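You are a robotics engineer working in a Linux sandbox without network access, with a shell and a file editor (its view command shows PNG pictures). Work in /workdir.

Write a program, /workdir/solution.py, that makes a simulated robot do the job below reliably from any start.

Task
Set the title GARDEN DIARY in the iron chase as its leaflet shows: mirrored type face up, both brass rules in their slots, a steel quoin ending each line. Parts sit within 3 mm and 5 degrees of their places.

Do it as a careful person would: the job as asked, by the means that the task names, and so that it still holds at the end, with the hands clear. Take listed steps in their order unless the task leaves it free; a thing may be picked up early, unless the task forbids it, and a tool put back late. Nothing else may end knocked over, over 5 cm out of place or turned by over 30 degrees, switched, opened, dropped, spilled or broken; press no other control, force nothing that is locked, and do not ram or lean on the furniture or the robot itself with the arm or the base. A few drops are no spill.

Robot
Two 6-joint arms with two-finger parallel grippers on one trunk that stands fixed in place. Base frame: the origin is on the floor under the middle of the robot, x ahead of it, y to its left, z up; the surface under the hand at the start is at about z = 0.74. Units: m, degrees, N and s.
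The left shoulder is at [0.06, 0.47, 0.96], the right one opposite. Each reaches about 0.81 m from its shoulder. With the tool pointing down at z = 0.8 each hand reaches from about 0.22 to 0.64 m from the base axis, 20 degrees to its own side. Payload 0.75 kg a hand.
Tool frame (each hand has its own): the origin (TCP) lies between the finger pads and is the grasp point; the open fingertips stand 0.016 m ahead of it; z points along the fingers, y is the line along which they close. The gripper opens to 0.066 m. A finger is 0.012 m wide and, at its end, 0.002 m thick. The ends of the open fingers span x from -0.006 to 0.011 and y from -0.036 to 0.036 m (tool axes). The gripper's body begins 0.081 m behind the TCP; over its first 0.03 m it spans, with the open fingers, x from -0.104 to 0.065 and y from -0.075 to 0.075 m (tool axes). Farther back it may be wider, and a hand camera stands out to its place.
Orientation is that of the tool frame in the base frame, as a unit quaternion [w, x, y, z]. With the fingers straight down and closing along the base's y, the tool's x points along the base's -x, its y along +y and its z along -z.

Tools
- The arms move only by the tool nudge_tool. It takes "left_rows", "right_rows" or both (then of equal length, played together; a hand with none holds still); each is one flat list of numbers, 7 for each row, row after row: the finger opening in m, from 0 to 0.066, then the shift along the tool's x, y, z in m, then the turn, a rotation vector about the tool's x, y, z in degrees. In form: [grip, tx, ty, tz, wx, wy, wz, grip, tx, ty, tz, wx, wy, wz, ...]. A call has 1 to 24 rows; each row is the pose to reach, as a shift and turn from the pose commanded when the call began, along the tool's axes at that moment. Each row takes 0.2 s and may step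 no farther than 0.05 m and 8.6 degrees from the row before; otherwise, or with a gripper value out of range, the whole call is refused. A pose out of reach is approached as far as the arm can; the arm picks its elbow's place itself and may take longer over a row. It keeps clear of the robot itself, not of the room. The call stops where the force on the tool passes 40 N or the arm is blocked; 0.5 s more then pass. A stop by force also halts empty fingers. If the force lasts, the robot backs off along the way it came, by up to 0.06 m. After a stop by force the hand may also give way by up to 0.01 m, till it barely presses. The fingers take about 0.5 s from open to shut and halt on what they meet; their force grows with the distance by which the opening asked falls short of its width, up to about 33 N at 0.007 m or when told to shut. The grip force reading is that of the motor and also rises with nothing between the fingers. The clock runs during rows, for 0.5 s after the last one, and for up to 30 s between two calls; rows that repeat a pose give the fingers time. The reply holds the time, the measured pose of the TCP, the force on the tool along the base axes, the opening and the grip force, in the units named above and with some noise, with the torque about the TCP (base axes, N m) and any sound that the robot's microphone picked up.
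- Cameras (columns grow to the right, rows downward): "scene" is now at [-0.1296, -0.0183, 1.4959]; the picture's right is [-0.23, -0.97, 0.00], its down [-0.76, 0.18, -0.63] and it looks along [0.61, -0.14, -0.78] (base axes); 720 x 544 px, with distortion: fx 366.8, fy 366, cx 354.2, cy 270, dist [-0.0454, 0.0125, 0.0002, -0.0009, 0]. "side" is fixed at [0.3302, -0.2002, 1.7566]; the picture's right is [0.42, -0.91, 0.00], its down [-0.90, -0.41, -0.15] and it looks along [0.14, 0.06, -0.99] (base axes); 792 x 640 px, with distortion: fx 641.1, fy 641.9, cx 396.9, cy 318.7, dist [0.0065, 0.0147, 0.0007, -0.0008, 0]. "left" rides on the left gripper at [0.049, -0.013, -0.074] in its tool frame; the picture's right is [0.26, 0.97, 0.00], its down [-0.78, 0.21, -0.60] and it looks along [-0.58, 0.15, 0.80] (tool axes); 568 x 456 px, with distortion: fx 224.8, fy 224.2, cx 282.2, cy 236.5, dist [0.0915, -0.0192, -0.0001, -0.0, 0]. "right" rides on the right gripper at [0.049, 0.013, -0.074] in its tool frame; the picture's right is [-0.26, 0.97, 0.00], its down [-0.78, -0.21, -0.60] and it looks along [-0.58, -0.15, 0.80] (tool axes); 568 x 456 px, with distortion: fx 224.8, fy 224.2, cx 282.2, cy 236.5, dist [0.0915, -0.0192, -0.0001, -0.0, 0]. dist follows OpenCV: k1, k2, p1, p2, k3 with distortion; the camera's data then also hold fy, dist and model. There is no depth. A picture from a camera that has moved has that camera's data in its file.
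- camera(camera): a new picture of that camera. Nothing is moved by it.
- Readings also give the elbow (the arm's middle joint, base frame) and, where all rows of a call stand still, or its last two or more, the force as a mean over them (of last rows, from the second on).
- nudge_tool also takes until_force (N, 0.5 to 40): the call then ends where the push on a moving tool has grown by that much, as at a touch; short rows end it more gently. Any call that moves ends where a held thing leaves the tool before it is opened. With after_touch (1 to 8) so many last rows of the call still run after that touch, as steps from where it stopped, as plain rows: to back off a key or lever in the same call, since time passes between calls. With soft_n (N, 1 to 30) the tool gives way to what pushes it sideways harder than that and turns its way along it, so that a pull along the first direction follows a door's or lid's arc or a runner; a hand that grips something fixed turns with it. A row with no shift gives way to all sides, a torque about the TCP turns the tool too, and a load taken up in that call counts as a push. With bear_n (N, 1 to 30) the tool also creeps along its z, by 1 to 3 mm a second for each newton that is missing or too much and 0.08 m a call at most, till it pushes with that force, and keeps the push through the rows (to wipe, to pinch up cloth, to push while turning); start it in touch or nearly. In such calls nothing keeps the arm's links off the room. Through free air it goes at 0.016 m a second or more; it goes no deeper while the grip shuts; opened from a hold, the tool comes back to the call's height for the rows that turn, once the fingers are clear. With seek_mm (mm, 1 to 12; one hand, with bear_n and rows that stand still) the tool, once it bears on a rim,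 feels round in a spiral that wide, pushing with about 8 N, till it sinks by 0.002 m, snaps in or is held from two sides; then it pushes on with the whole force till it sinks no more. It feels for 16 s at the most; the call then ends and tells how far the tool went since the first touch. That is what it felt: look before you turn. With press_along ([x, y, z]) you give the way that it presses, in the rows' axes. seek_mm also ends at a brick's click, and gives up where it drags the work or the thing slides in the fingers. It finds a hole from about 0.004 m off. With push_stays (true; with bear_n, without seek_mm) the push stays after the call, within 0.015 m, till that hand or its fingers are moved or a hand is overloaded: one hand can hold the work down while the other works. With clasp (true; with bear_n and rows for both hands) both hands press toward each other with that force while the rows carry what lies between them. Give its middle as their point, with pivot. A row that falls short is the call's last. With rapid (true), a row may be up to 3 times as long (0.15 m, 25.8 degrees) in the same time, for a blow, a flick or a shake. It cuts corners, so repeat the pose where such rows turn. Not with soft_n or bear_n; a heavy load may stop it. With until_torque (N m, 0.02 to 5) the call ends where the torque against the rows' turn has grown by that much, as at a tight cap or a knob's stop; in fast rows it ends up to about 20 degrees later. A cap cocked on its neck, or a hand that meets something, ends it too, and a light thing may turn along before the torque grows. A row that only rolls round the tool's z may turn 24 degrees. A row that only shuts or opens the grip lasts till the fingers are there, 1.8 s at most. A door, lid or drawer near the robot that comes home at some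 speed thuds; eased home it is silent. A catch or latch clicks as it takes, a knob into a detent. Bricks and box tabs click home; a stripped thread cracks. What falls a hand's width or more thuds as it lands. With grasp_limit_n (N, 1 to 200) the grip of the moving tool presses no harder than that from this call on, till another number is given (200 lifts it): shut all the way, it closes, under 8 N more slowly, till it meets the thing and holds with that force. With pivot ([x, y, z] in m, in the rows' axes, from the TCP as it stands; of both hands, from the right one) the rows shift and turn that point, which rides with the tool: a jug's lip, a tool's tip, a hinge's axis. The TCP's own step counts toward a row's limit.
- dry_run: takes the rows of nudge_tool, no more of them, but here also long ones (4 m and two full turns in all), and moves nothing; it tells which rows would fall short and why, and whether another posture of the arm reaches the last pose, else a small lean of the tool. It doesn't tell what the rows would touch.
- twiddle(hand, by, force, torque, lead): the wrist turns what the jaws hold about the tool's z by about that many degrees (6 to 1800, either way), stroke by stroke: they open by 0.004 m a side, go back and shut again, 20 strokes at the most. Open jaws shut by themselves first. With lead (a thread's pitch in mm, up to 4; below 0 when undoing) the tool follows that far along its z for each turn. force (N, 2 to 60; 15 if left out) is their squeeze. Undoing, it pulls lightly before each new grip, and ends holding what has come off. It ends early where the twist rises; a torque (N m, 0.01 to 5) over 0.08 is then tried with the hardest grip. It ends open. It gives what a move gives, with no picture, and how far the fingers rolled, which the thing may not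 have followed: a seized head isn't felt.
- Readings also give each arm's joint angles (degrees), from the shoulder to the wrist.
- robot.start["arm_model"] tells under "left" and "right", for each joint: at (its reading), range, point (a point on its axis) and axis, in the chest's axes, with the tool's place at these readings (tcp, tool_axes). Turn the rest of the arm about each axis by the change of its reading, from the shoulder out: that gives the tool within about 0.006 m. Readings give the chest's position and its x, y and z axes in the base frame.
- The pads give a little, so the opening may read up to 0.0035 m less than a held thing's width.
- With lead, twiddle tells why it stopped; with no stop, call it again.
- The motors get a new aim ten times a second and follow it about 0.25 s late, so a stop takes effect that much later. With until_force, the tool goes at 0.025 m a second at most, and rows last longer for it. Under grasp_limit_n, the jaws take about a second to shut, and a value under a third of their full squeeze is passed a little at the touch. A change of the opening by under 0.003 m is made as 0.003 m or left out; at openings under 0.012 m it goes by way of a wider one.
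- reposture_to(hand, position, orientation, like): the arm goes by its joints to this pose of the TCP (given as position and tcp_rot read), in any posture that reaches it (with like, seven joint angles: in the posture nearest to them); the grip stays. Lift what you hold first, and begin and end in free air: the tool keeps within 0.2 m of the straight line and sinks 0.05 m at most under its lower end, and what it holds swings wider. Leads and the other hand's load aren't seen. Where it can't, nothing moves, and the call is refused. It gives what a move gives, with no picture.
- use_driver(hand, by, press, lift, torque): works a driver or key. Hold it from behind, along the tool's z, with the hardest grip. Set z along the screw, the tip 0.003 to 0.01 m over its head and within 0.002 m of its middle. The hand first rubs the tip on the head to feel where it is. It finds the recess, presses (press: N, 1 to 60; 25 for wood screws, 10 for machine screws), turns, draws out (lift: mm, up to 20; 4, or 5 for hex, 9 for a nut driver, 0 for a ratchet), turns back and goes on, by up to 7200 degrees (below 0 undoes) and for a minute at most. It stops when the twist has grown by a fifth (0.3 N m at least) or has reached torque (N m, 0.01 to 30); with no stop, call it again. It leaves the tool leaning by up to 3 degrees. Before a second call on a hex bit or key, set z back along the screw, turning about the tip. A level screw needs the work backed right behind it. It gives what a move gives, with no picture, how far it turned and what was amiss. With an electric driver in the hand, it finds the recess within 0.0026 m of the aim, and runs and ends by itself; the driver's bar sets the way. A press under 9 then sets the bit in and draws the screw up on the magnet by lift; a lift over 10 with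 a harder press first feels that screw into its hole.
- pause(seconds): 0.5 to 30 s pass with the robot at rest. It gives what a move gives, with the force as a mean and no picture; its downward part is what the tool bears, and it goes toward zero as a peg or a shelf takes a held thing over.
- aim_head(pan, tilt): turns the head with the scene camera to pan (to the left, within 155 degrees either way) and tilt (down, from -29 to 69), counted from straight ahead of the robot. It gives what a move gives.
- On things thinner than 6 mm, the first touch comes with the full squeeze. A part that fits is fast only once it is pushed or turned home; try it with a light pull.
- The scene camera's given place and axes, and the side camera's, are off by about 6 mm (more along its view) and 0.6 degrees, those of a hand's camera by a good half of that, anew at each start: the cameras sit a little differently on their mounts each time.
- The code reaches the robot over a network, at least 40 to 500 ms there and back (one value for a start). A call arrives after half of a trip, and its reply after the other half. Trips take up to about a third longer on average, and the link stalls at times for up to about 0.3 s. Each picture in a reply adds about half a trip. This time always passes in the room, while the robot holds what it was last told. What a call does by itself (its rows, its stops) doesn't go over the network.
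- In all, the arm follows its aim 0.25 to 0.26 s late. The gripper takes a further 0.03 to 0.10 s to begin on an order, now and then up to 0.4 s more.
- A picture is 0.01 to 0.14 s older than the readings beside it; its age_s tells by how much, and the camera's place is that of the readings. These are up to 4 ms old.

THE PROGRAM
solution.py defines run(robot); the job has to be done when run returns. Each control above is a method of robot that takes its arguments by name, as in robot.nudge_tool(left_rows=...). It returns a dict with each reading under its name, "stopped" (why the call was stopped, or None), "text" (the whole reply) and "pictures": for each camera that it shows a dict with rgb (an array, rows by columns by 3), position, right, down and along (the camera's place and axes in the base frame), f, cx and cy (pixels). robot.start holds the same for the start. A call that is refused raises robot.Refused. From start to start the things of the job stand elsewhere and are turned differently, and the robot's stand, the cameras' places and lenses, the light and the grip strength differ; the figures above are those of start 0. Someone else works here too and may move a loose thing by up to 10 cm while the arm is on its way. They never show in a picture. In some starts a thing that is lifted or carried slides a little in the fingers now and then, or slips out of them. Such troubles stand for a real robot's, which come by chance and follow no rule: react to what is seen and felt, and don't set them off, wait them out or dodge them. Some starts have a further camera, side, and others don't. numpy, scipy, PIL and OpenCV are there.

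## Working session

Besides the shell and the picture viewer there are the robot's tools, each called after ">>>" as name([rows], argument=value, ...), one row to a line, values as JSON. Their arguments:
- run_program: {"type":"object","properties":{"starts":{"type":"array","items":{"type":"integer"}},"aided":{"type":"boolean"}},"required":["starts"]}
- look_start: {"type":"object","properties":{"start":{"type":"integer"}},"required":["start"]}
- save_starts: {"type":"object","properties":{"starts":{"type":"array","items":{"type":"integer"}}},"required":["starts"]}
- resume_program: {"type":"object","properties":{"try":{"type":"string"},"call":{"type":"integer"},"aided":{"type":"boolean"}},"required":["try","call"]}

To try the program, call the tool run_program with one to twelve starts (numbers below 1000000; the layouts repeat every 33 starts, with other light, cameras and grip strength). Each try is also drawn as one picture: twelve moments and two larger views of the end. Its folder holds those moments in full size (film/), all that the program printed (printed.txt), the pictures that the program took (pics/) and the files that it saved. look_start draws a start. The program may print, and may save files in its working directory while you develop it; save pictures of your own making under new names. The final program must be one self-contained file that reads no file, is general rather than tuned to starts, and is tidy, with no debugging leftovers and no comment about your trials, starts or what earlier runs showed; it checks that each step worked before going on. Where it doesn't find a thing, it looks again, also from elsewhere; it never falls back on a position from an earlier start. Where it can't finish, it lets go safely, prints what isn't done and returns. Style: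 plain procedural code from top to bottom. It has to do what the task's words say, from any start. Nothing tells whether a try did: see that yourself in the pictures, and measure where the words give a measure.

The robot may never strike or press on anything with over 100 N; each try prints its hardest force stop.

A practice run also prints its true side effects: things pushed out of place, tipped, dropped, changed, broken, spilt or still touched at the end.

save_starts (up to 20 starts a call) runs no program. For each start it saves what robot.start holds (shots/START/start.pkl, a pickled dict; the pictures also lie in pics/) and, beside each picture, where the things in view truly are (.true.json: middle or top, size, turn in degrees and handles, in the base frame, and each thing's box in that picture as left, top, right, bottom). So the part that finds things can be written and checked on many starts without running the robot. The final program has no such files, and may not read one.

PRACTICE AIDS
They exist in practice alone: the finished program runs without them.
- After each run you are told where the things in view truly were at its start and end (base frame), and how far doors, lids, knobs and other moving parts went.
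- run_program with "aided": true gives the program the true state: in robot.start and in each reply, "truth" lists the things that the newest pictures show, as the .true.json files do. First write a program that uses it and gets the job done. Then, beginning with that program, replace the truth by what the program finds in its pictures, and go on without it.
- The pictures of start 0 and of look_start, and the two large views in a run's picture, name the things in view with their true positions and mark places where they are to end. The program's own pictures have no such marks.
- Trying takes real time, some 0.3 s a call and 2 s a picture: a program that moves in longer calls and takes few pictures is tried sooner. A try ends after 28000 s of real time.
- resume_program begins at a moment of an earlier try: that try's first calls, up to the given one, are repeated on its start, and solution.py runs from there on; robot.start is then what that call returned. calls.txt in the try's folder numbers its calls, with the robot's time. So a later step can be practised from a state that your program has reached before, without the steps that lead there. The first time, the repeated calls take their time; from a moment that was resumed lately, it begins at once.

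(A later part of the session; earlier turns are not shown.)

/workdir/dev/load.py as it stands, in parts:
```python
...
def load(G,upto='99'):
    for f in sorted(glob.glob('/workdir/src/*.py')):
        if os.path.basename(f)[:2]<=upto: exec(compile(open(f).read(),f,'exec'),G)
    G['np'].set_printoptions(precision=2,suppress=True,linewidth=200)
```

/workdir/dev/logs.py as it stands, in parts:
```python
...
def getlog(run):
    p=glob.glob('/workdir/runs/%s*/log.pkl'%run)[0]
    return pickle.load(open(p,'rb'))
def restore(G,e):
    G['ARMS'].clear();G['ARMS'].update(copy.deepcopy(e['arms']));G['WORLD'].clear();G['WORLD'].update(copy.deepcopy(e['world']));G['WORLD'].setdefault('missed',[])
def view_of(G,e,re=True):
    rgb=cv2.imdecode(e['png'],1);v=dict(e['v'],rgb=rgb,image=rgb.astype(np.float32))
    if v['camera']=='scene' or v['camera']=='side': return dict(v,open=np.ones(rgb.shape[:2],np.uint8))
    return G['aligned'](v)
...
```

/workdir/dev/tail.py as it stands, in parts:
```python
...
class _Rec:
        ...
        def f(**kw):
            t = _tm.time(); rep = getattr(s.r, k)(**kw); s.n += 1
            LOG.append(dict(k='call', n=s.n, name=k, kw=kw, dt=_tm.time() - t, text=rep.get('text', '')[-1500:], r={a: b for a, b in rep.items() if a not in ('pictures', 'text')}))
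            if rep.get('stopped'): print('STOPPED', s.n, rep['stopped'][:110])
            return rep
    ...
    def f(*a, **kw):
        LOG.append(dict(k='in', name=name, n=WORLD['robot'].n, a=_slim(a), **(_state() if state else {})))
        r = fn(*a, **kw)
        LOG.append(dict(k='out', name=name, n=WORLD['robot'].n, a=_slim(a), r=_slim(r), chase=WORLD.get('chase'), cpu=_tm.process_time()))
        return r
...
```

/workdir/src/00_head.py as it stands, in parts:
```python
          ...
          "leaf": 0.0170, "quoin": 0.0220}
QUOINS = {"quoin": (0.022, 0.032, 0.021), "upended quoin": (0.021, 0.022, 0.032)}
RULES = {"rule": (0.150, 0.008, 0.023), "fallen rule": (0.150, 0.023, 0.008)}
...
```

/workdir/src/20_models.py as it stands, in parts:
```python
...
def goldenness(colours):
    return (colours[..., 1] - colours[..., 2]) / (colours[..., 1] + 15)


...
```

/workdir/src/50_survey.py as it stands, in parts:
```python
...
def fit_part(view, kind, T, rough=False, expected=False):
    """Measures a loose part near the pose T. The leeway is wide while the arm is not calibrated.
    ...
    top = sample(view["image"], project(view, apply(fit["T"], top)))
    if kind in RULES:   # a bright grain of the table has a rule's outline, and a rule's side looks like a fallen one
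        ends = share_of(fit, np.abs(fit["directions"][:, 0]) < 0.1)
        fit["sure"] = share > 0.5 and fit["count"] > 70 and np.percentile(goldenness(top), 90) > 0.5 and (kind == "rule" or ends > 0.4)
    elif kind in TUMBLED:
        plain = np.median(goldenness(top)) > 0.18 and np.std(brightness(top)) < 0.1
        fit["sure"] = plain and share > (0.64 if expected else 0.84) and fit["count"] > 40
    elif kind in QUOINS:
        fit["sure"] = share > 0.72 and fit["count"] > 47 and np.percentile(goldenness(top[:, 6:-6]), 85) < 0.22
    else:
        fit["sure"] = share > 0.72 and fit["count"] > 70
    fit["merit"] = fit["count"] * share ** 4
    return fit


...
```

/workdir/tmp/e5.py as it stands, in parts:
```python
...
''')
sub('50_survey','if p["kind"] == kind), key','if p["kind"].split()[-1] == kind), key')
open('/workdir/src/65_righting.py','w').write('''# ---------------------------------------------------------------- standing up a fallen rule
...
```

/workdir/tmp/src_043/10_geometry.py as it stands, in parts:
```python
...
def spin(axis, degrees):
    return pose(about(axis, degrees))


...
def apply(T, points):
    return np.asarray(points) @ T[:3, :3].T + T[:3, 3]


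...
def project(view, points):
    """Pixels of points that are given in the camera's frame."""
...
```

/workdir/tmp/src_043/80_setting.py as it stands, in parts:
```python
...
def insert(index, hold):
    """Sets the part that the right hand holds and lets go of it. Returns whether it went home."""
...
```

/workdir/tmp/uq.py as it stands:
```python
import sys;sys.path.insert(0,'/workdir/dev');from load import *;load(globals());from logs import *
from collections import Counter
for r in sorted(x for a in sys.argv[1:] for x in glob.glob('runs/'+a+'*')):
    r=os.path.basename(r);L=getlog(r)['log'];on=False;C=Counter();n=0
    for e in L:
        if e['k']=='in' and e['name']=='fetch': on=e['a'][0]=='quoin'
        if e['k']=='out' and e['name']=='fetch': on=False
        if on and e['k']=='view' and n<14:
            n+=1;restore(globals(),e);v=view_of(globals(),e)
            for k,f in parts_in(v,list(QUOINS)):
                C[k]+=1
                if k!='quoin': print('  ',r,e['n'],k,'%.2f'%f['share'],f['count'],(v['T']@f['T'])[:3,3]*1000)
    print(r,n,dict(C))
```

View /workdir/tmp/a.png

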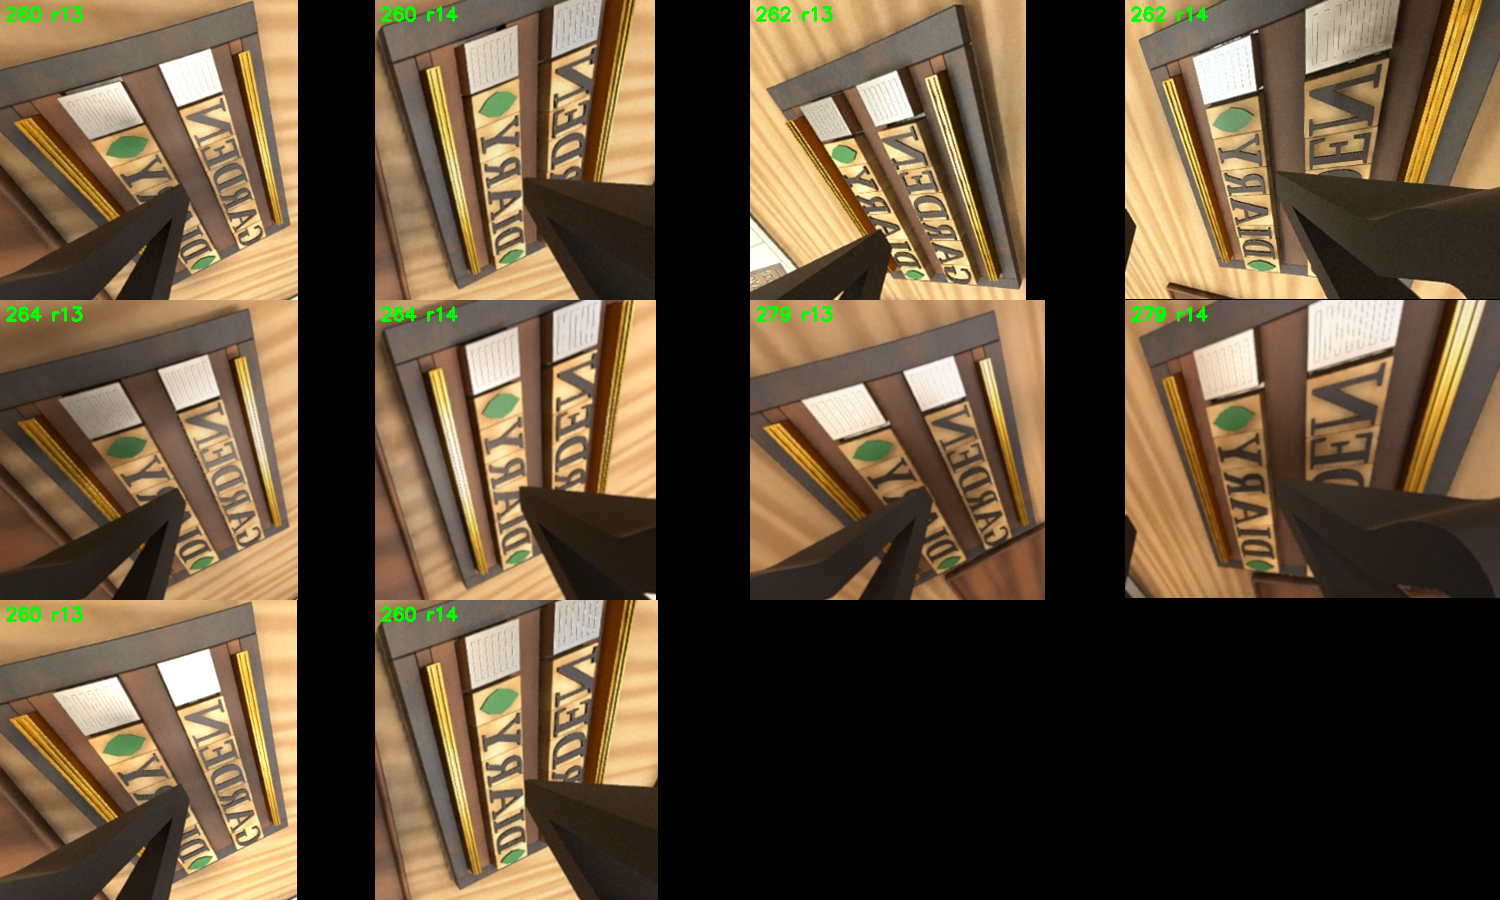

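```bash
cd /workdir && export OPENBLAS_NUM_THREADS=1 && cat > tmp/uq2.py <<'E'
import sys;sys.path.insert(0,'/workdir/dev');from load import *;load(globals());from logs import *
L=getlog('044')['log'];part=None;ims=[]
for e in L:
    if e['k']=='in' and e['name']=='pick': part=e['a'][0]['part']
    if e['k']=='out' and e['name']=='pick': part=None
    if part is not None and part['kind']=='upended quoin' and e['k']=='view' and (e['n']<410 or 505<e['n']<520 or 540<e['n']<546):
        restore(globals(),e);v=view_of(globals(),e);f=fit_part(v,part['kind'],part['T']);g=fit_part(v,'quoin',part['T']);h=fit_part(v,'quoin',part['T']@spin('z',90))
        print(e['n'],f['sure'],'%.2f'%f['share'],f['count'],'as lying %.2f %.2f'%(g['share'],h['share']))
        p=project(v,apply(f['T'],[0,0,0.025]));im=cv2.resize(v['rgb'][...,::-1],None,fx=3,fy=3,interpolation=cv2.INTER_CUBIC)
        for q,a in zip(project(v,apply(f['T'],f['points'])),f['agree']): cv2.circle(im,tuple(((q+.5)*3).astype(int)),1,(0,255,0) if a else (0,0,255),-1)
        x,y=(p*3).astype(int);im=np.pad(im,((150,150),(150,150),(0,0)))[y:y+300,x:x+300].copy();cv2.putText(im,'%d'%e['n'],(3,15),0,.5,(255,255,255),1);ims.append(im)
ims=ims[:10]
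while len(ims)%5: ims.append(ims[0]*0)
cv2.imwrite('tmp/a.png',np.vstack([np.hstack(ims[k:k+5]) for k in range(0,len(ims),5)]))
E
python tmp/uq2.py
```

```text
383 False 0.68 58 as lying 0.29 0.52
385 False 0.67 58 as lying 0.38 0.40
390 True 0.80 67 as lying 0.29 0.55
408 False 0.53 37 as lying 0.16 0.67
508 False 0.67 55 as lying 0.29 0.54
510 False 0.63 55 as lying 0.36 0.41
516 False 0.55 39 as lying 0.22 0.50
518 False 0.59 45 as lying 0.37 0.43
541 False 0.64 54 as lying 0.24 0.56
543 False 0.58 41 as lying 0.26 0.49
```

View /workdir/tmp/a.png

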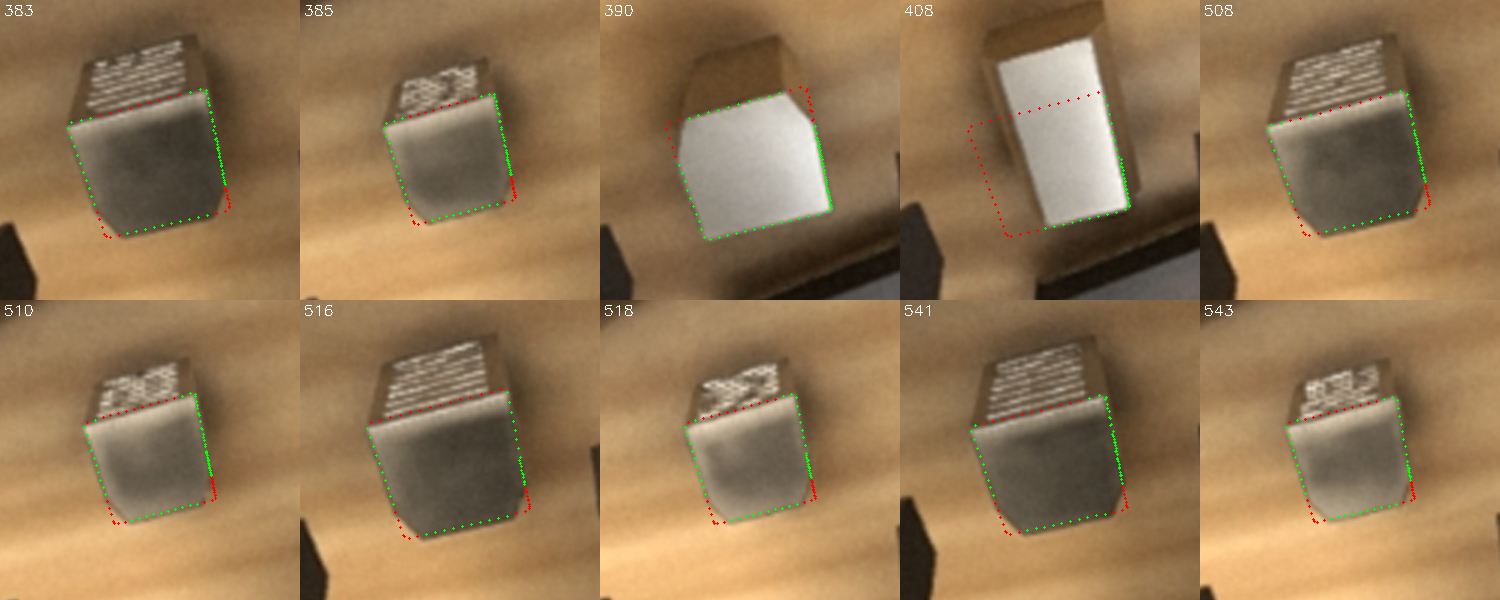

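```bash
cd /workdir && export OPENBLAS_NUM_THREADS=1 && python - <<'E'
import sys;sys.path.insert(0,'dev');from edit import *
sub('50_survey','''        fit["sure"] = share > 0.72 and fit["count"] > 47 and np.percentile(goldenness(top[:, 6:-6]), 85) < 0.22''',
'''        grey = np.percentile(goldenness(top[:, 6:-6]), 85) < 0.22
        fit["sure"] = grey and share > (0.72 if kind == "quoin" else 0.6) and fit["count"] > 47''')
E
sed -i 's/n<14/n<60/' tmp/uq.py; python tmp/uq.py 035_start266 035_start279 035_start260 036 033_start244 034_start250 034_start252; cat src/85_strays.py
```

```text
033_start244 5 {'quoin': 3}
034_start250 5 {'quoin': 3}
034_start252 5 {'quoin': 3}
035_start260 5 {'quoin': 3}
035_start266 60 {'quoin': 17}
035_start279 60 {'quoin': 20}
036_start260 27 {'quoin': 17}
# ---------------------------------------------------------------- a part that has slipped out over the chase and lies askew on it

def strangeness(view, xs, ys, z):
    """How unlike the chase and its set parts a picture looks on a level plane of the chase; nan where it can't tell."""
    view = dict(view, T=inverse(WORLD["chase"]) @ view["T"])
    colours, shown = overhead(view, xs, ys, z)
    eye = view["T"][:3, 3]
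    rough = cast(eye, grid(xs, ys, z).reshape(-1, 3) - eye, chase_model() + set_parts_model(), TABLE_COLOUR)[0].reshape(colours.shape)
    light, usual = np.log(colours + 20), np.zeros(colours.shape, np.float32)
    for colour in np.unique(rough[shown], axis=0):
        alike = (rough == colour).all(-1)
        usual[alike] = np.median(light[alike & shown], axis=0)
    miss = light - cv2.GaussianBlur(usual, (0, 0), 0.8)
    miss = np.hypot(miss.mean(2), 5 * miss.std(2))
    miss[(rough[..., None, :] == BRASS).all(-1).any(-1)] = 0   # brass glares
    return np.where(shown, miss, np.nan)


def stray_on_chase(kind):
    """Looks at the chase from several sides. Returns points of its frame that cover a part lying on it, or None."""
    find_chase()
    xs, ys = (np.arange(-half - 0.08, half + 0.08, 0.001) for half in OUTER)
    middle, maps = WORLD["chase"][:3, 3], [np.zeros((len(ys), len(xs)))]
    for x, y, yaw in ((0.04, 0.04, 0), (0.04, -0.04, 60), (0, 0, 120), (-0.04, 0.04, -60), (-0.04, -0.04, -120), (0, 0, 0)):
        T = viewpoint("right", middle + [x, y, 0.02], from_shoulder("right", middle)[1] + yaw, 0, 0.24)
        if T is not None and travel("right", T, OPEN):
            view = look("right")
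            if measure_chase(view, expected=True):
                maps.append(strangeness(view, xs, ys, 0.027))
    strange, points = median_filter(np.nanmedian(maps, axis=0), 9), grid(xs, ys, 0)
    on_chase, on_table = within(np.eye(4), OUTER, points, -0.005), apply(WORLD["chase"], points)
    for T, half in footprints() + [(tray, np.array(TRAY) / 2) for tray in WORLD["trays"].values()]:
        strange[within(T, half, on_table, 0.025) & ~on_chase] = 0
    for T in (other["T"] for other in WORLD["missed"] if other["kind"] == "stray"):
        on_chase &= ~within(T, (0.012, 0.012), on_table)
    smooth = cv2.GaussianBlur(strange * on_chase, (0, 0), 4)
    peak = np.unravel_index(smooth.argmax(), smooth.shape)
    close_by = np.linalg.norm(points - points[peak], axis=2) < (0.15 if kind == "rule" else 0.028)
    patches = binary_closing(close_by & (strange > min(0.7 * smooth[peak], 0.55)), np.ones((15, 15)))
    patches = label(binary_opening(patches, np.ones((5, 5))))[0]
    return points[patches == patches[peak]] if smooth[peak] > 0.3 and patches[peak] else None


def highest_under(points):
    """The greatest height of the chase and its set parts at these points of its frame."""
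    above = np.array([0, 0, 10.0])
    return above[2] * max(0, 1 - cast(above, points.reshape(-1, 3) - above, chase_model() + set_parts_model(), TABLE_COLOUR)[1].min())


def stray_grasps(kind, points):
    """Grasps of a thing on the chase, as (pose of the tool, grip, opening); the deep ones across its narrow side first."""
    x, y = np.linalg.eigh(np.cov(points[:, :2].T))[1][:, -1]
    choices = []
    for yaw in np.degrees(np.arctan2(y, x)) + np.arange(0, 360, 15):
        low, high = np.percentile(points @ about("z", yaw), (2, 98), axis=0)
        thing, (length, half, _) = spin("z", yaw) @ shift(*(low + high) / 2), (high - low) / 2
        alongs = np.linspace(-1, 1, 13) * (length - 0.005) if kind == "rule" else [0]
        for along, room in itertools.product(alongs, (0.008, 0.018)) if half < OPEN / 2 - 0.004 else ():
            hold, opening = shift(along) @ grip(kind), min(2 * (max(half, 0.015 * (kind != "rule")) + room), OPEN)
            paths = np.outer((1, -1), np.linspace(0.7 * half, opening / 2 + 0.009, 10)).ravel()
            depth = max(highest_under(apply(thing, grid(along + np.array([-0.009, 0, 0.009]), paths, 0))), 0.009) + 0.003
            choices.append((max(depth, STRIP) + 1.2 * half + 0.25 * abs(along) - 0.3 * room,
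                            WORLD["chase"] @ shift(z=depth - GRIP_HEIGHT) @ thing @ hold, hold, opening))
    return (choice[1:] for choice in sorted(choices, key=lambda choice: choice[0]) if reachable("right", choice[1]))


def clear_chase(kind):
    """Tries to lift a part of this kind that lies askew on the chase onto the table. Returns whether one was seen there."""
    points, ceiling, blocked = stray_on_chase(kind), np.inf, []
    if points is None:
        return False
    for T, hold, opening in stray_grasps(kind, points):
        if T[2, 3] > ceiling or any(apart(T, other) < 0.02 and abs(wrap(yaw_of(inverse(other) @ T), 180)) < 40 for other in blocked):
            continue
        if not (travel("right", shift(z=0.045) @ T, opening) and move("right", shift(z=0.02) @ T, stride=0.01) and settle("right", T, 0.003)):
            blocked.append(T)
            continue
        shut_on("right", kind, hold)
        if laden("right"):
            put_down("right", kind, hold)
            return True
        move("right", shift(z=0.045) @ T, stride=0.01)
        ceiling = T[2, 3] - 0.004   # the fingers have met over it
    WORLD["missed"].append(dict(kind="stray", T=WORLD["chase"] @ shift(*points.mean(0))))
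    return True


def look_for_missing(kind, hand):
    """If fewer parts of a kind are known than are still to be set, looks for them round a hand and then on the chase."""
    near = tool_pose(hand)[:3, 3]
    for _ in range(4):
        search(kind, unset(kind), near, 0.25)
        if len(known(kind)) >= unset(kind) or not within(WORLD["chase"], OUTER, near, 0.12) or not clear_chase(kind):
            return
        near = tool_pose("right")[:3, 3]
```

```bash
cd /workdir && cat build.sh && ./build.sh dev && wc -l solution.py src/*.py
```

```text
#!/bin/bash
# build.sh            -> final program ; build.sh dev [experiment.py] -> with logging
cd /workdir
python - "$@" <<'P'
import glob,sys
s='\n\n'.join(open(f).read() for f in sorted(glob.glob('src/*.py')))
if len(sys.argv)>1:
    s+=open('dev/tail.py').read()
    if len(sys.argv)>2: s+='\n'+open(sys.argv[2]).read()
    s+='\nrun = _wrap(run)\n'
open('solution.py','w').write(s);compile(s,'s','exec')
P
  1799 solution.py
    84 src/00_head.py
    90 src/10_geometry.py
   195 src/20_models.py
    88 src/30_find.py
   288 src/40_arm.py
   237 src/50_survey.py
   166 src/60_handling.py
    84 src/65_righting.py
   125 src/70_chase.py
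   126 src/80_setting.py
    95 src/85_strays.py
   141 src/90_run.py
  3518 total
```

```bash
cd /workdir && cat src/00_head.py src/10_geometry.py src/20_models.py
```

```text
"""Sets the title GARDEN DIARY in the iron chase: mirrored type, two brass rules and two steel quoins.

The head camera finds the chase and the trays. Each arm calibrates itself on the type that its own camera sees.
The right hand draws the chase into its reach and sets every part; what it cannot reach, a hand first brings to a
clear spot on the table. Lengths are in metres and angles in degrees, except joint angles and twists (radians).
"""
import functools
import itertools

import cv2
import numpy as np
from scipy.ndimage import binary_closing, binary_opening, gaussian_filter1d, label, maximum_filter, median_filter
from scipy.optimize import least_squares
from scipy.spatial.transform import Rotation

# The title as the leaflet shows it. Mirrored type runs from the right end of a line to the left.
LINES = (("G", "A", "R", "D", "E", "N", "quoin"), ("leaf", "D", "I", "A", "R", "Y", "leaf", "quoin"))

# The parts' bodies (along the line, across it, height) and the outlines of their reliefs in tenths of a millimetre.
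WIDTHS = {"G": 0.0244, "A": 0.0275, "R": 0.0199, "D": 0.0229, "E": 0.0183, "N": 0.0261, "I": 0.0129, "Y": 0.0215,
          "leaf": 0.0170, "quoin": 0.0220}
QUOINS = {"quoin": (0.022, 0.032, 0.021), "upended quoin": (0.021, 0.022, 0.032)}
RULES = {"rule": (0.150, 0.008, 0.023), "fallen rule": (0.150, 0.023, 0.008)}
TUMBLED = {f"{how} {kind}": size for kind, width in WIDTHS.items() if kind != "quoin" for how, size in (
    ("fallen", (0.0206, 0.032, width)), ("upended", (0.0206, width, 0.032)), ("overturned", (width, 0.032, 0.023)))}
SIZE = {**{kind: (width, 0.032, 0.0206) for kind, width in WIDTHS.items()}, **QUOINS, **RULES, **TUMBLED}
LETTERS = tuple("GARDENIY")
EITHER_WAY = ("N", "I", "leaf", *QUOINS, *RULES, *TUMBLED)   # these look the same after a half turn
RELIEF = 0.0024
GLYPHS = {
    "G": "-84 121 -59 131 -25 139 24 137 65 121 94 89 110 42 113 -19 100 -75 77 -107 51 -127 13 -137 -40 -135 -91 "
         "-121 -92 -35 -111 -26 -110 -11 -15 -11 -15 -26 -41 -33 -40 -109 -19 -115 6 -114 28 -105 45 -83 59 -42 60 "
         "23 51 70 31 104 -5 115 -42 109 -66 93 -69 61 -85 58",
    "A": "-26 138 26 138 109 -113 126 -122 126 -137 54 -137 57 -122 84 -115 63 -48 -25 -48 -47 -115 -23 -122 -20 "
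         "-137 -127 -137 -127 -123 -109 -115 / 17 87 57 -23 -18 -23",
    "R": "-15 137 87 137 89 121 69 111 69 -113 87 -122 88 -137 8 -137 11 -121 30 -115 29 -21 10 -25 -34 -137 -89 "
         "-137 -86 -121 -69 -114 -29 -19 -52 8 -60 47 -58 88 -45 118 / 30 113 29 1 -5 5 -19 28 -20 86 -8 109",
    "D": "-17 137 101 137 103 122 78 110 78 -113 101 -121 103 -136 -23 -137 -58 -123 -84 -97 -101 -43 -103 32 -91 "
         "82 -75 106 -52 126 / 29 113 29 -113 -13 -113 -34 -99 -47 -69 -51 -18 -50 34 -44 65 -33 89 -11 108",
    "E": "-70 138 80 138 79 121 59 112 59 -113 79 -122 81 -138 -78 -137 -81 -60 -69 -61 -58 -112 15 -113 16 -10 "
         "-27 -10 -34 -39 -46 -41 -46 44 -34 44 -28 16 16 15 15 112 -50 111 -58 67 -70 67",
    "N": "-117 137 -37 136 -39 120 -68 112 -67 -34 43 136 121 137 118 120 92 111 91 -115 117 -123 117 -138 38 -137 "
         "42 -123 70 -115 69 75 -68 -135 -90 -139 -89 111 -117 121",
    "I": "-53 135 50 137 49 119 27 112 27 -116 49 -122 49 -137 -52 -137 -50 -122 -25 -114 -25 111 -50 120",
    "Y": "-97 139 -32 138 -35 122 -55 112 -16 5 23 112 1 121 0 139 93 140 96 122 77 113 21 -27 21 -112 48 -121 52 "
         "-137 -55 -138 -52 -121 -25 -113 -24 -27 -77 111 -97 123",
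    "leaf": "0 133 47 70 67 -1 47 -74 0 -135 -46 -72 -64 0 -45 71",
}

# The chase: distances from its middle, and heights over the table.
OUTER, INNER = (0.0960, 0.0799), (0.0820, 0.0668)
CHANNEL, SLOT, SLOT_END = (0.01105, 0.0438), (0.0581, 0.0668), 0.0757
BED, STRIP, FRAME = 0.006, 0.0157, 0.016
TABLE, TABLE_EDGE = 0.74, 0.23
SLAB = (0.198, 0.772, 0.829)   # what the arms stand on, with a margin: its front, underside and top
TRAY, TRAY_FLOOR, TRAY_RIM = (0.290, 0.228), 0.004, 0.011

# Rough colours, as (top, side) for the solids. The sides of steel mirror the ground.
TABLE_COLOUR, TRAY_COLOUR, SHADE = (195, 150, 90), (105, 68, 45), (115, 85, 48)
BOXWOOD, INK, GREEN = ((200, 160, 95), (125, 92, 46)), ((70, 66, 62), (40, 35, 30)), ((70, 120, 55), (35, 60, 28))
STEEL, BRASS = ((190, 186, 180), None), ((175, 125, 32), (78, 42, 8))
IRON, FURNITURE = ((75, 72, 68), (26, 25, 23)), ((130, 82, 52), (50, 28, 14))
BED_COLOURS = ((185, 178, 160), (40, 40, 40))

# A finger in the tool's frame, y counted outward from the opening: five points round the outline of its end
# (inner face, tip, back), and points that enclose the rest of it.
FINGER_END = np.array([[-10.0, 2.3, -10.0], [-1.05, -0.1, 15.6], [8.9, -0.1, 15.6], [8.9, 2.0, 15.6], [14.1, 12.8, -10.0]]) / 1000
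FINGER_ROOT = np.array([[-34, 7, -75], [22, 6, -48], [22, 30, -48], [22, 30, -75], [22, 6, -75]]) / 1000
KNUCKLE = np.array([[x, y, z] for x in (-5, 29) for y in (5, 30) for z in (-42, -62)]) / 1000
CAMERA_BROW = np.array([[66, y, -61] for y in range(-36, 37, 12)]) / 1000   # the camera's foremost edge
HAND_BODY = np.array([[x, y, z] for x in (-104, -60, -20, 20, 65) for y in (-75, -35, 0, 35, 75) for z in (-81, -111)]) / 1000
PINCH = np.array([0.004, 0.0, 0.0156])   # the middle between the fingertips' edges
OPEN = 0.066

HANDS = ("right", "left")
PARK = {"right": (0.28, -0.48, 1.01), "left": (0.30, 0.45, 1.0)}    # out of the head camera's way
ASIDE = {"right": (0.36, -0.38, 0.88), "left": (0.34, 0.30, 0.92)}   # out of the other hand's way
CARRY = TABLE + 0.068   # height of the fingertips between two places
HOVER = 0.035           # how far over a grasp the hand takes its last look
GRIP_HEIGHT = 0.0132    # fingertips over the foot of a held part
DOWN = np.diag([-1.0, 1.0, -1.0, 1.0])   # fingers straight down, the camera on the robot's side

ARMS = {}    # for each hand: its model, its calibration and its present state
WORLD = {}   # the robot, and what is known of the table
# ---------------------------------------------------------------- geometry

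def turn(vector):
    """Rotation matrix of a rotation vector in radians."""
    return cv2.Rodrigues(np.array(vector, float))[0]


def about(axis, degrees):
    return turn(np.eye(3)["xyz".index(axis)] * np.radians(degrees))


def pose(rotation=np.eye(3), position=(0, 0, 0)):
    T = np.eye(4)
    T[:3, :3], T[:3, 3] = rotation, position
    return T


def shift(x=0.0, y=0.0, z=0.0):
    return pose(position=(x, y, z))


def spin(axis, degrees):
    return pose(about(axis, degrees))


def flat(x, y, z, yaw=0.0):
    return pose(about("z", yaw), (x, y, z))


def yaw_of(T):
    return np.degrees(np.arctan2(T[1, 0] - T[0, 1], T[0, 0] + T[1, 1]))


def lean_of(T):
    return np.degrees(np.arccos(np.clip(T[2, 2], -1, 1)))


def wrap(degrees, period=360.0):
    return (degrees + period / 2) % period - period / 2


def inverse(T):
    return pose(T[:3, :3].T, -T[:3, :3].T @ T[:3, 3])


def apply(T, points):
    return np.asarray(points) @ T[:3, :3].T + T[:3, 3]


def twist(T):
    """A pose as six numbers: its shift and its rotation vector."""
    return np.r_[T[:3, 3], Rotation.from_matrix(T[:3, :3]).as_rotvec()]


def untwist(six):
    return pose(turn(six[3:]), six[:3])


def apart(A, B):
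    """Distance between two poses, seen from above."""
    return np.linalg.norm(A[:2, 3] - B[:2, 3])


def squared_up(matrix):
    u, _, v = np.linalg.svd(matrix)
    return u @ v


def project(view, points):
    """Pixels of points that are given in the camera's frame."""
    depth = np.maximum(points[..., 2], 1e-4)
    x, y = points[..., 0] / depth, points[..., 1] / depth
    k1, k2, p1, p2, k3 = view["dist"]
    r2 = np.minimum(x * x + y * y, 3.5)
    scale = 1 + r2 * (k1 + r2 * (k2 + r2 * k3))
    return np.stack([view["f"] * (x * scale + 2 * p1 * x * y + p2 * (r2 + 2 * x * x)) + view["cx"],
                     view["fy"] * (y * scale + 2 * p2 * x * y + p1 * (r2 + 2 * y * y)) + view["cy"]], -1)


def rays(view, pixels):
    """Directions of pixels in the camera's frame."""
    lens = np.array([[view["f"], 0, view["cx"]], [0, view["fy"], view["cy"]], [0, 0, 1]])
    plane = cv2.undistortPointsIter(np.array(pixels, float).reshape(-1, 1, 2), lens, np.array(view["dist"], float),
                                    None, None, (cv2.TERM_CRITERIA_COUNT, 10, 0)).reshape(-1, 2)
    return np.c_[plane, np.ones(len(plane))]


def sample(image, pixels, outside=0):
    pixels = pixels.astype(np.float32)
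    return cv2.remap(image, pixels[..., 0], pixels[..., 1], cv2.INTER_LINEAR, borderValue=outside)
# ---------------------------------------------------------------- models of the things

def block(low, high, colours, relief=None):
    """A box with a top and a side colour; a relief is a box cut to the outline of a glyph."""
    low, high = np.array(low, float), np.array(high, float)
    return dict(T=shift(*(low + high) / 2), half=(high - low) / 2, colours=colours, relief=relief)


def placed(model, T):
    return [dict(box, T=T @ box["T"]) for box in model]


def glyph_outlines(kind):
    return [np.array(loop.split(), float).reshape(-1, 2) * 1e-4 for loop in GLYPHS[kind].split("/")]


@functools.cache
def glyph_stencil(kind):
    """The glyph as a picture of 0.1 mm pixels, indexed by [y, x], its middle at [200, 200]."""
    loops = [np.round(loop * 1e4 + 200).astype(np.int32) for loop in glyph_outlines(kind)]
    return cv2.fillPoly(np.zeros((401, 401), np.uint8), loops, 1)


def part_model(kind):
    """A part's frame has its origin in the middle of the foot, x along the line and y toward the glyph's head."""
    x, y, z = SIZE[kind]
    body = block([-x / 2, -y / 2, 0], [x / 2, y / 2, z], STEEL if kind in QUOINS else BRASS if kind in RULES else BOXWOOD)
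    if kind not in GLYPHS:
        return [body]
    return [body, block([-x / 2, -y / 2, z], [x / 2, y / 2, z + RELIEF], GREEN if kind == "leaf" else INK, kind)]


def chase_model():
    """The chase's frame has its origin on the table under its middle, x along the lines and y toward the first line."""
    model = [block([-INNER[0], -INNER[1], 0], [*INNER, BED], BED_COLOURS),
             block([-INNER[0], -CHANNEL[0], 0], [INNER[0], CHANNEL[0], STRIP], FURNITURE),
             block([INNER[0], -OUTER[1], 0], [*OUTER, FRAME], IRON),
             block([-INNER[0], INNER[1], 0], [INNER[0], OUTER[1], FRAME], IRON),
             block([-INNER[0], CHANNEL[1], 0], [INNER[0], SLOT[0], STRIP], FURNITURE),
             block([SLOT_END, SLOT[0], 0], [INNER[0], SLOT[1], STRIP], FURNITURE),
             block([-INNER[0], SLOT[0], 0], [-SLOT_END, SLOT[1], STRIP], FURNITURE)]
    return model + placed(model[2:], spin("z", 180))


def tray_model():
    return [block([-TRAY[0] / 2, -TRAY[1] / 2, 0], [TRAY[0] / 2, TRAY[1] / 2, TRAY_RIM], (TRAY_COLOUR, TRAY_COLOUR))]


def cast(eye, directions, model, ground):
    """The colours that rays from the eye meet in a model, and after how many of their lengths."""
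    nearest = np.full(len(directions), np.inf)
    colours = np.tile(np.array(ground, float), (len(directions), 1))
    for box in model:
        start, along = apply(inverse(box["T"]), eye), directions @ box["T"][:3, :3] + 1e-12
        middle, reach = -start / along, box["half"] / np.abs(along)
        entries = middle - reach
        entry, leave = entries.max(1), (middle + reach).min(1)
        hit = np.flatnonzero((entry < leave) & (entry > 0) & (entry < nearest))
        side = entries[hit, 2] < entry[hit]
        if box["relief"]:
            depths = np.linspace(entry[hit], leave[hit], 5)
            cells = np.round((start[:2] + depths[..., None] * along[hit, :2]) * 1e4).astype(int) + 200
            inside = glyph_stencil(box["relief"])[cells[..., 1], cells[..., 0]] > 0
            hit, side = hit[inside.any(0)], (side | ~inside[0])[inside.any(0)]
        nearest[hit] = entry[hit]
        top, flank = box["colours"]
        colours[hit] = np.where(side[:, None], flank or 0.7 * np.array(ground), top)
    return colours, nearest


def edge_points(model, spacing):
    """Points along all edges of a model, and the edges' directions there."""
    points, directions = [], []
    for box in model:
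        x, y, z = box["half"]
        loops = glyph_outlines(box["relief"]) if box["relief"] else [np.array([[x, y], [-x, y], [-x, -y], [x, -y]])]
        edges = [([*a, level], [*b, level]) for loop in loops for a, b in zip(loop, np.roll(loop, 1, 0)) for level in (z, -z)]
        if not box["relief"]:
            edges += [([*corner, z], [*corner, -z]) for corner in loops[0]]
        for a, b in apply(box["T"], np.array(edges)):
            length = np.linalg.norm(b - a)
            count = int(length / spacing + 0.3)
            points += [a + (b - a) * (i + 0.5) / count for i in range(count)]
            directions += [(b - a) / length] * count
    return np.array(points), np.array(directions)


# ---------------------------------------------------------------- fitting a model to a picture

PROFILE = 3.0   # pixels on each side of an edge that are compared


def brightness(colours):
    return np.log(colours[..., 0] + 25)


def greyness(colours):
    """High on iron, steel and ink, low on wood."""
    return (colours[..., 2] + 8) / (colours[..., 0] + 8)


def inkiness(colours):
    """High on a type's relief and low on its body, also where the ink glares or the picture is too bright."""
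    return greyness(colours) - colours[..., 0] / 120


def goldenness(colours):
    return (colours[..., 1] - colours[..., 2]) / (colours[..., 1] + 15)


def yellowness(colours):
    """High on brass, also where it glares."""
    return np.maximum(goldenness(colours), (colours[..., 1] - 150) / 130)


def outlined(colours, model):
    """What shows a model's edges best: its colours, or of a metal, which mirrors the room, only the hue."""
    hue = {BRASS: yellowness, STEEL: greyness}.get(model[0]["colours"])
    return colours if hue is None else 300 * np.maximum(hue(colours), 0)[..., None]


def match_edges(view, T, edges, scene, ground, reach):
    """Finds a model's visible edges within reach pixels of where the pose T (in the camera's frame) puts them.

    Returns the indices of the points sought, which of them were found, their pixels and the edges' normals there."""
    points, directions = edges
    seen = apply(T, points)
    pixels = project(view, seen)
    along = project(view, apply(T, points + 1e-4 * directions)) - pixels
    along /= np.linalg.norm(along, axis=1, keepdims=True) + 1e-12
    normals = np.c_[-along[:, 1], along[:, 0]]
    back = inverse(T)

    def across(keep, offsets):
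        return pixels[keep, None] + np.asarray(offsets)[None, :, None] * normals[keep, None]

    def expected(keep, offsets):
        colours, depths = cast(back[:3, 3], rays(view, across(keep, offsets)) @ back[:3, :3].T, scene, ground)
        return outlined(colours.reshape(len(keep), -1, 3), scene), depths.reshape(len(keep), -1)

    keep = np.flatnonzero((seen[:, 2] > 0.02) & (np.hypot(seen[:, 0], seen[:, 1]) < 1.7 * seen[:, 2]))
    if len(keep):
        keep = keep[sample(view["open"], across(keep, [-PROFILE - 1, 0, PROFILE + 1])).min(1) > 0]
    if len(keep):
        colours, depths = expected(keep, [-0.35, 0.35])
        keep = keep[(np.ptp(colours, axis=1).max(1) > 25) & (depths.max(1) > seen[keep, 2] - 0.002)]
    if not len(keep):
        return keep, keep > 0, pixels[:0], normals[:0]
    wanted = expected(keep, np.arange(-PROFILE - 2, PROFILE + 2.01, 0.25) + 1e-3)[0]
    wanted = np.sqrt(gaussian_filter1d(wanted ** 2, 4.0, axis=1))[:, 8:-8:2].transpose(0, 2, 1)
    wanted -= wanted.mean(2, keepdims=True)
    line = across(keep, np.arange(-PROFILE - reach, PROFILE + reach + 0.01, 0.5))
    real = outlined(sum(sample(view["image"], line + side * along[keep, None]) for side in (-1, 0, 1)) / 3, scene)
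    real = np.lib.stride_tricks.sliding_window_view(real, wanted.shape[2], axis=1)
    real = real - real.mean(3, keepdims=True)
    strength = np.sqrt((wanted ** 2).sum((1, 2)))[:, None] + 1e-6
    score = np.einsum("kscw,kcw->ks", real, wanted) / strength / np.sqrt((real ** 2).sum((2, 3)) + (0.15 * strength) ** 2)
    best = score[:, 1:-1].argmax(1) + 1
    before, peak, after = (score[np.arange(len(keep)), best + i] for i in (-1, 0, 1))
    offset = (best + np.clip(0.5 * (before - after) / np.minimum(before - 2 * peak + after, -1e-9), -1, 1)) * 0.5 - reach
    good = (peak > 0.75) & (peak >= before) & (peak >= after)
    return keep, good, (pixels[keep] + offset[:, None] * normals[keep])[good], normals[keep][good]


def fit_model(view, guess, model, leeway, reaches, around=(), ground=TABLE_COLOUR, spacing=0.0015):
    """Refines a model's pose in the camera's frame; leeway is how far the guess may be off, as a twist.

    Returns the pose with its information matrix, the visible points of the edges, and which and how many of them agree."""
    edges, T = edge_points(model, spacing), guess
    prior = np.diag(1 / np.square(leeway))
    for reach in reaches:
        sought, agree, pixels, normals = match_edges(view, T, edges, [*model, *around], ground, reach)
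        points = edges[0][sought[agree]]
        if len(points) < 8:
            T, agree, information = guess, agree & False, np.zeros((6, 6))
            break

        def misses(T):
            return ((project(view, apply(T, points)) - pixels) * normals).sum(1)

        for _ in range(5):
            miss = misses(T)
            slope = np.stack([(misses(T @ untwist(step)) - miss) / 1e-5 for step in np.eye(6) * 1e-5], 1)
            spread = max(0.6, 0.4 * (reach - 1), 1.5 * np.median(np.abs(miss)))
            weight = 1 / (1 + (miss / spread) ** 2) ** 2 / spread ** 2
            information = slope.T @ (slope * weight[:, None])
            T = T @ untwist(-np.linalg.solve(information + prior, slope.T @ (weight * miss) + prior @ twist(inverse(guess) @ T)))
        agree[agree] = np.abs(misses(T)) < 0.8
    return dict(T=T, information=information, points=edges[0][sought], directions=edges[1][sought], agree=agree,
                count=int(agree.sum()), share=agree.sum() / max(1, len(agree)))


def share_of(fit, chosen):
    """The share of some of a fit's points that agree; a handful counts for little."""
    return fit["agree"][chosen].sum() / (chosen.sum() + 2)
```

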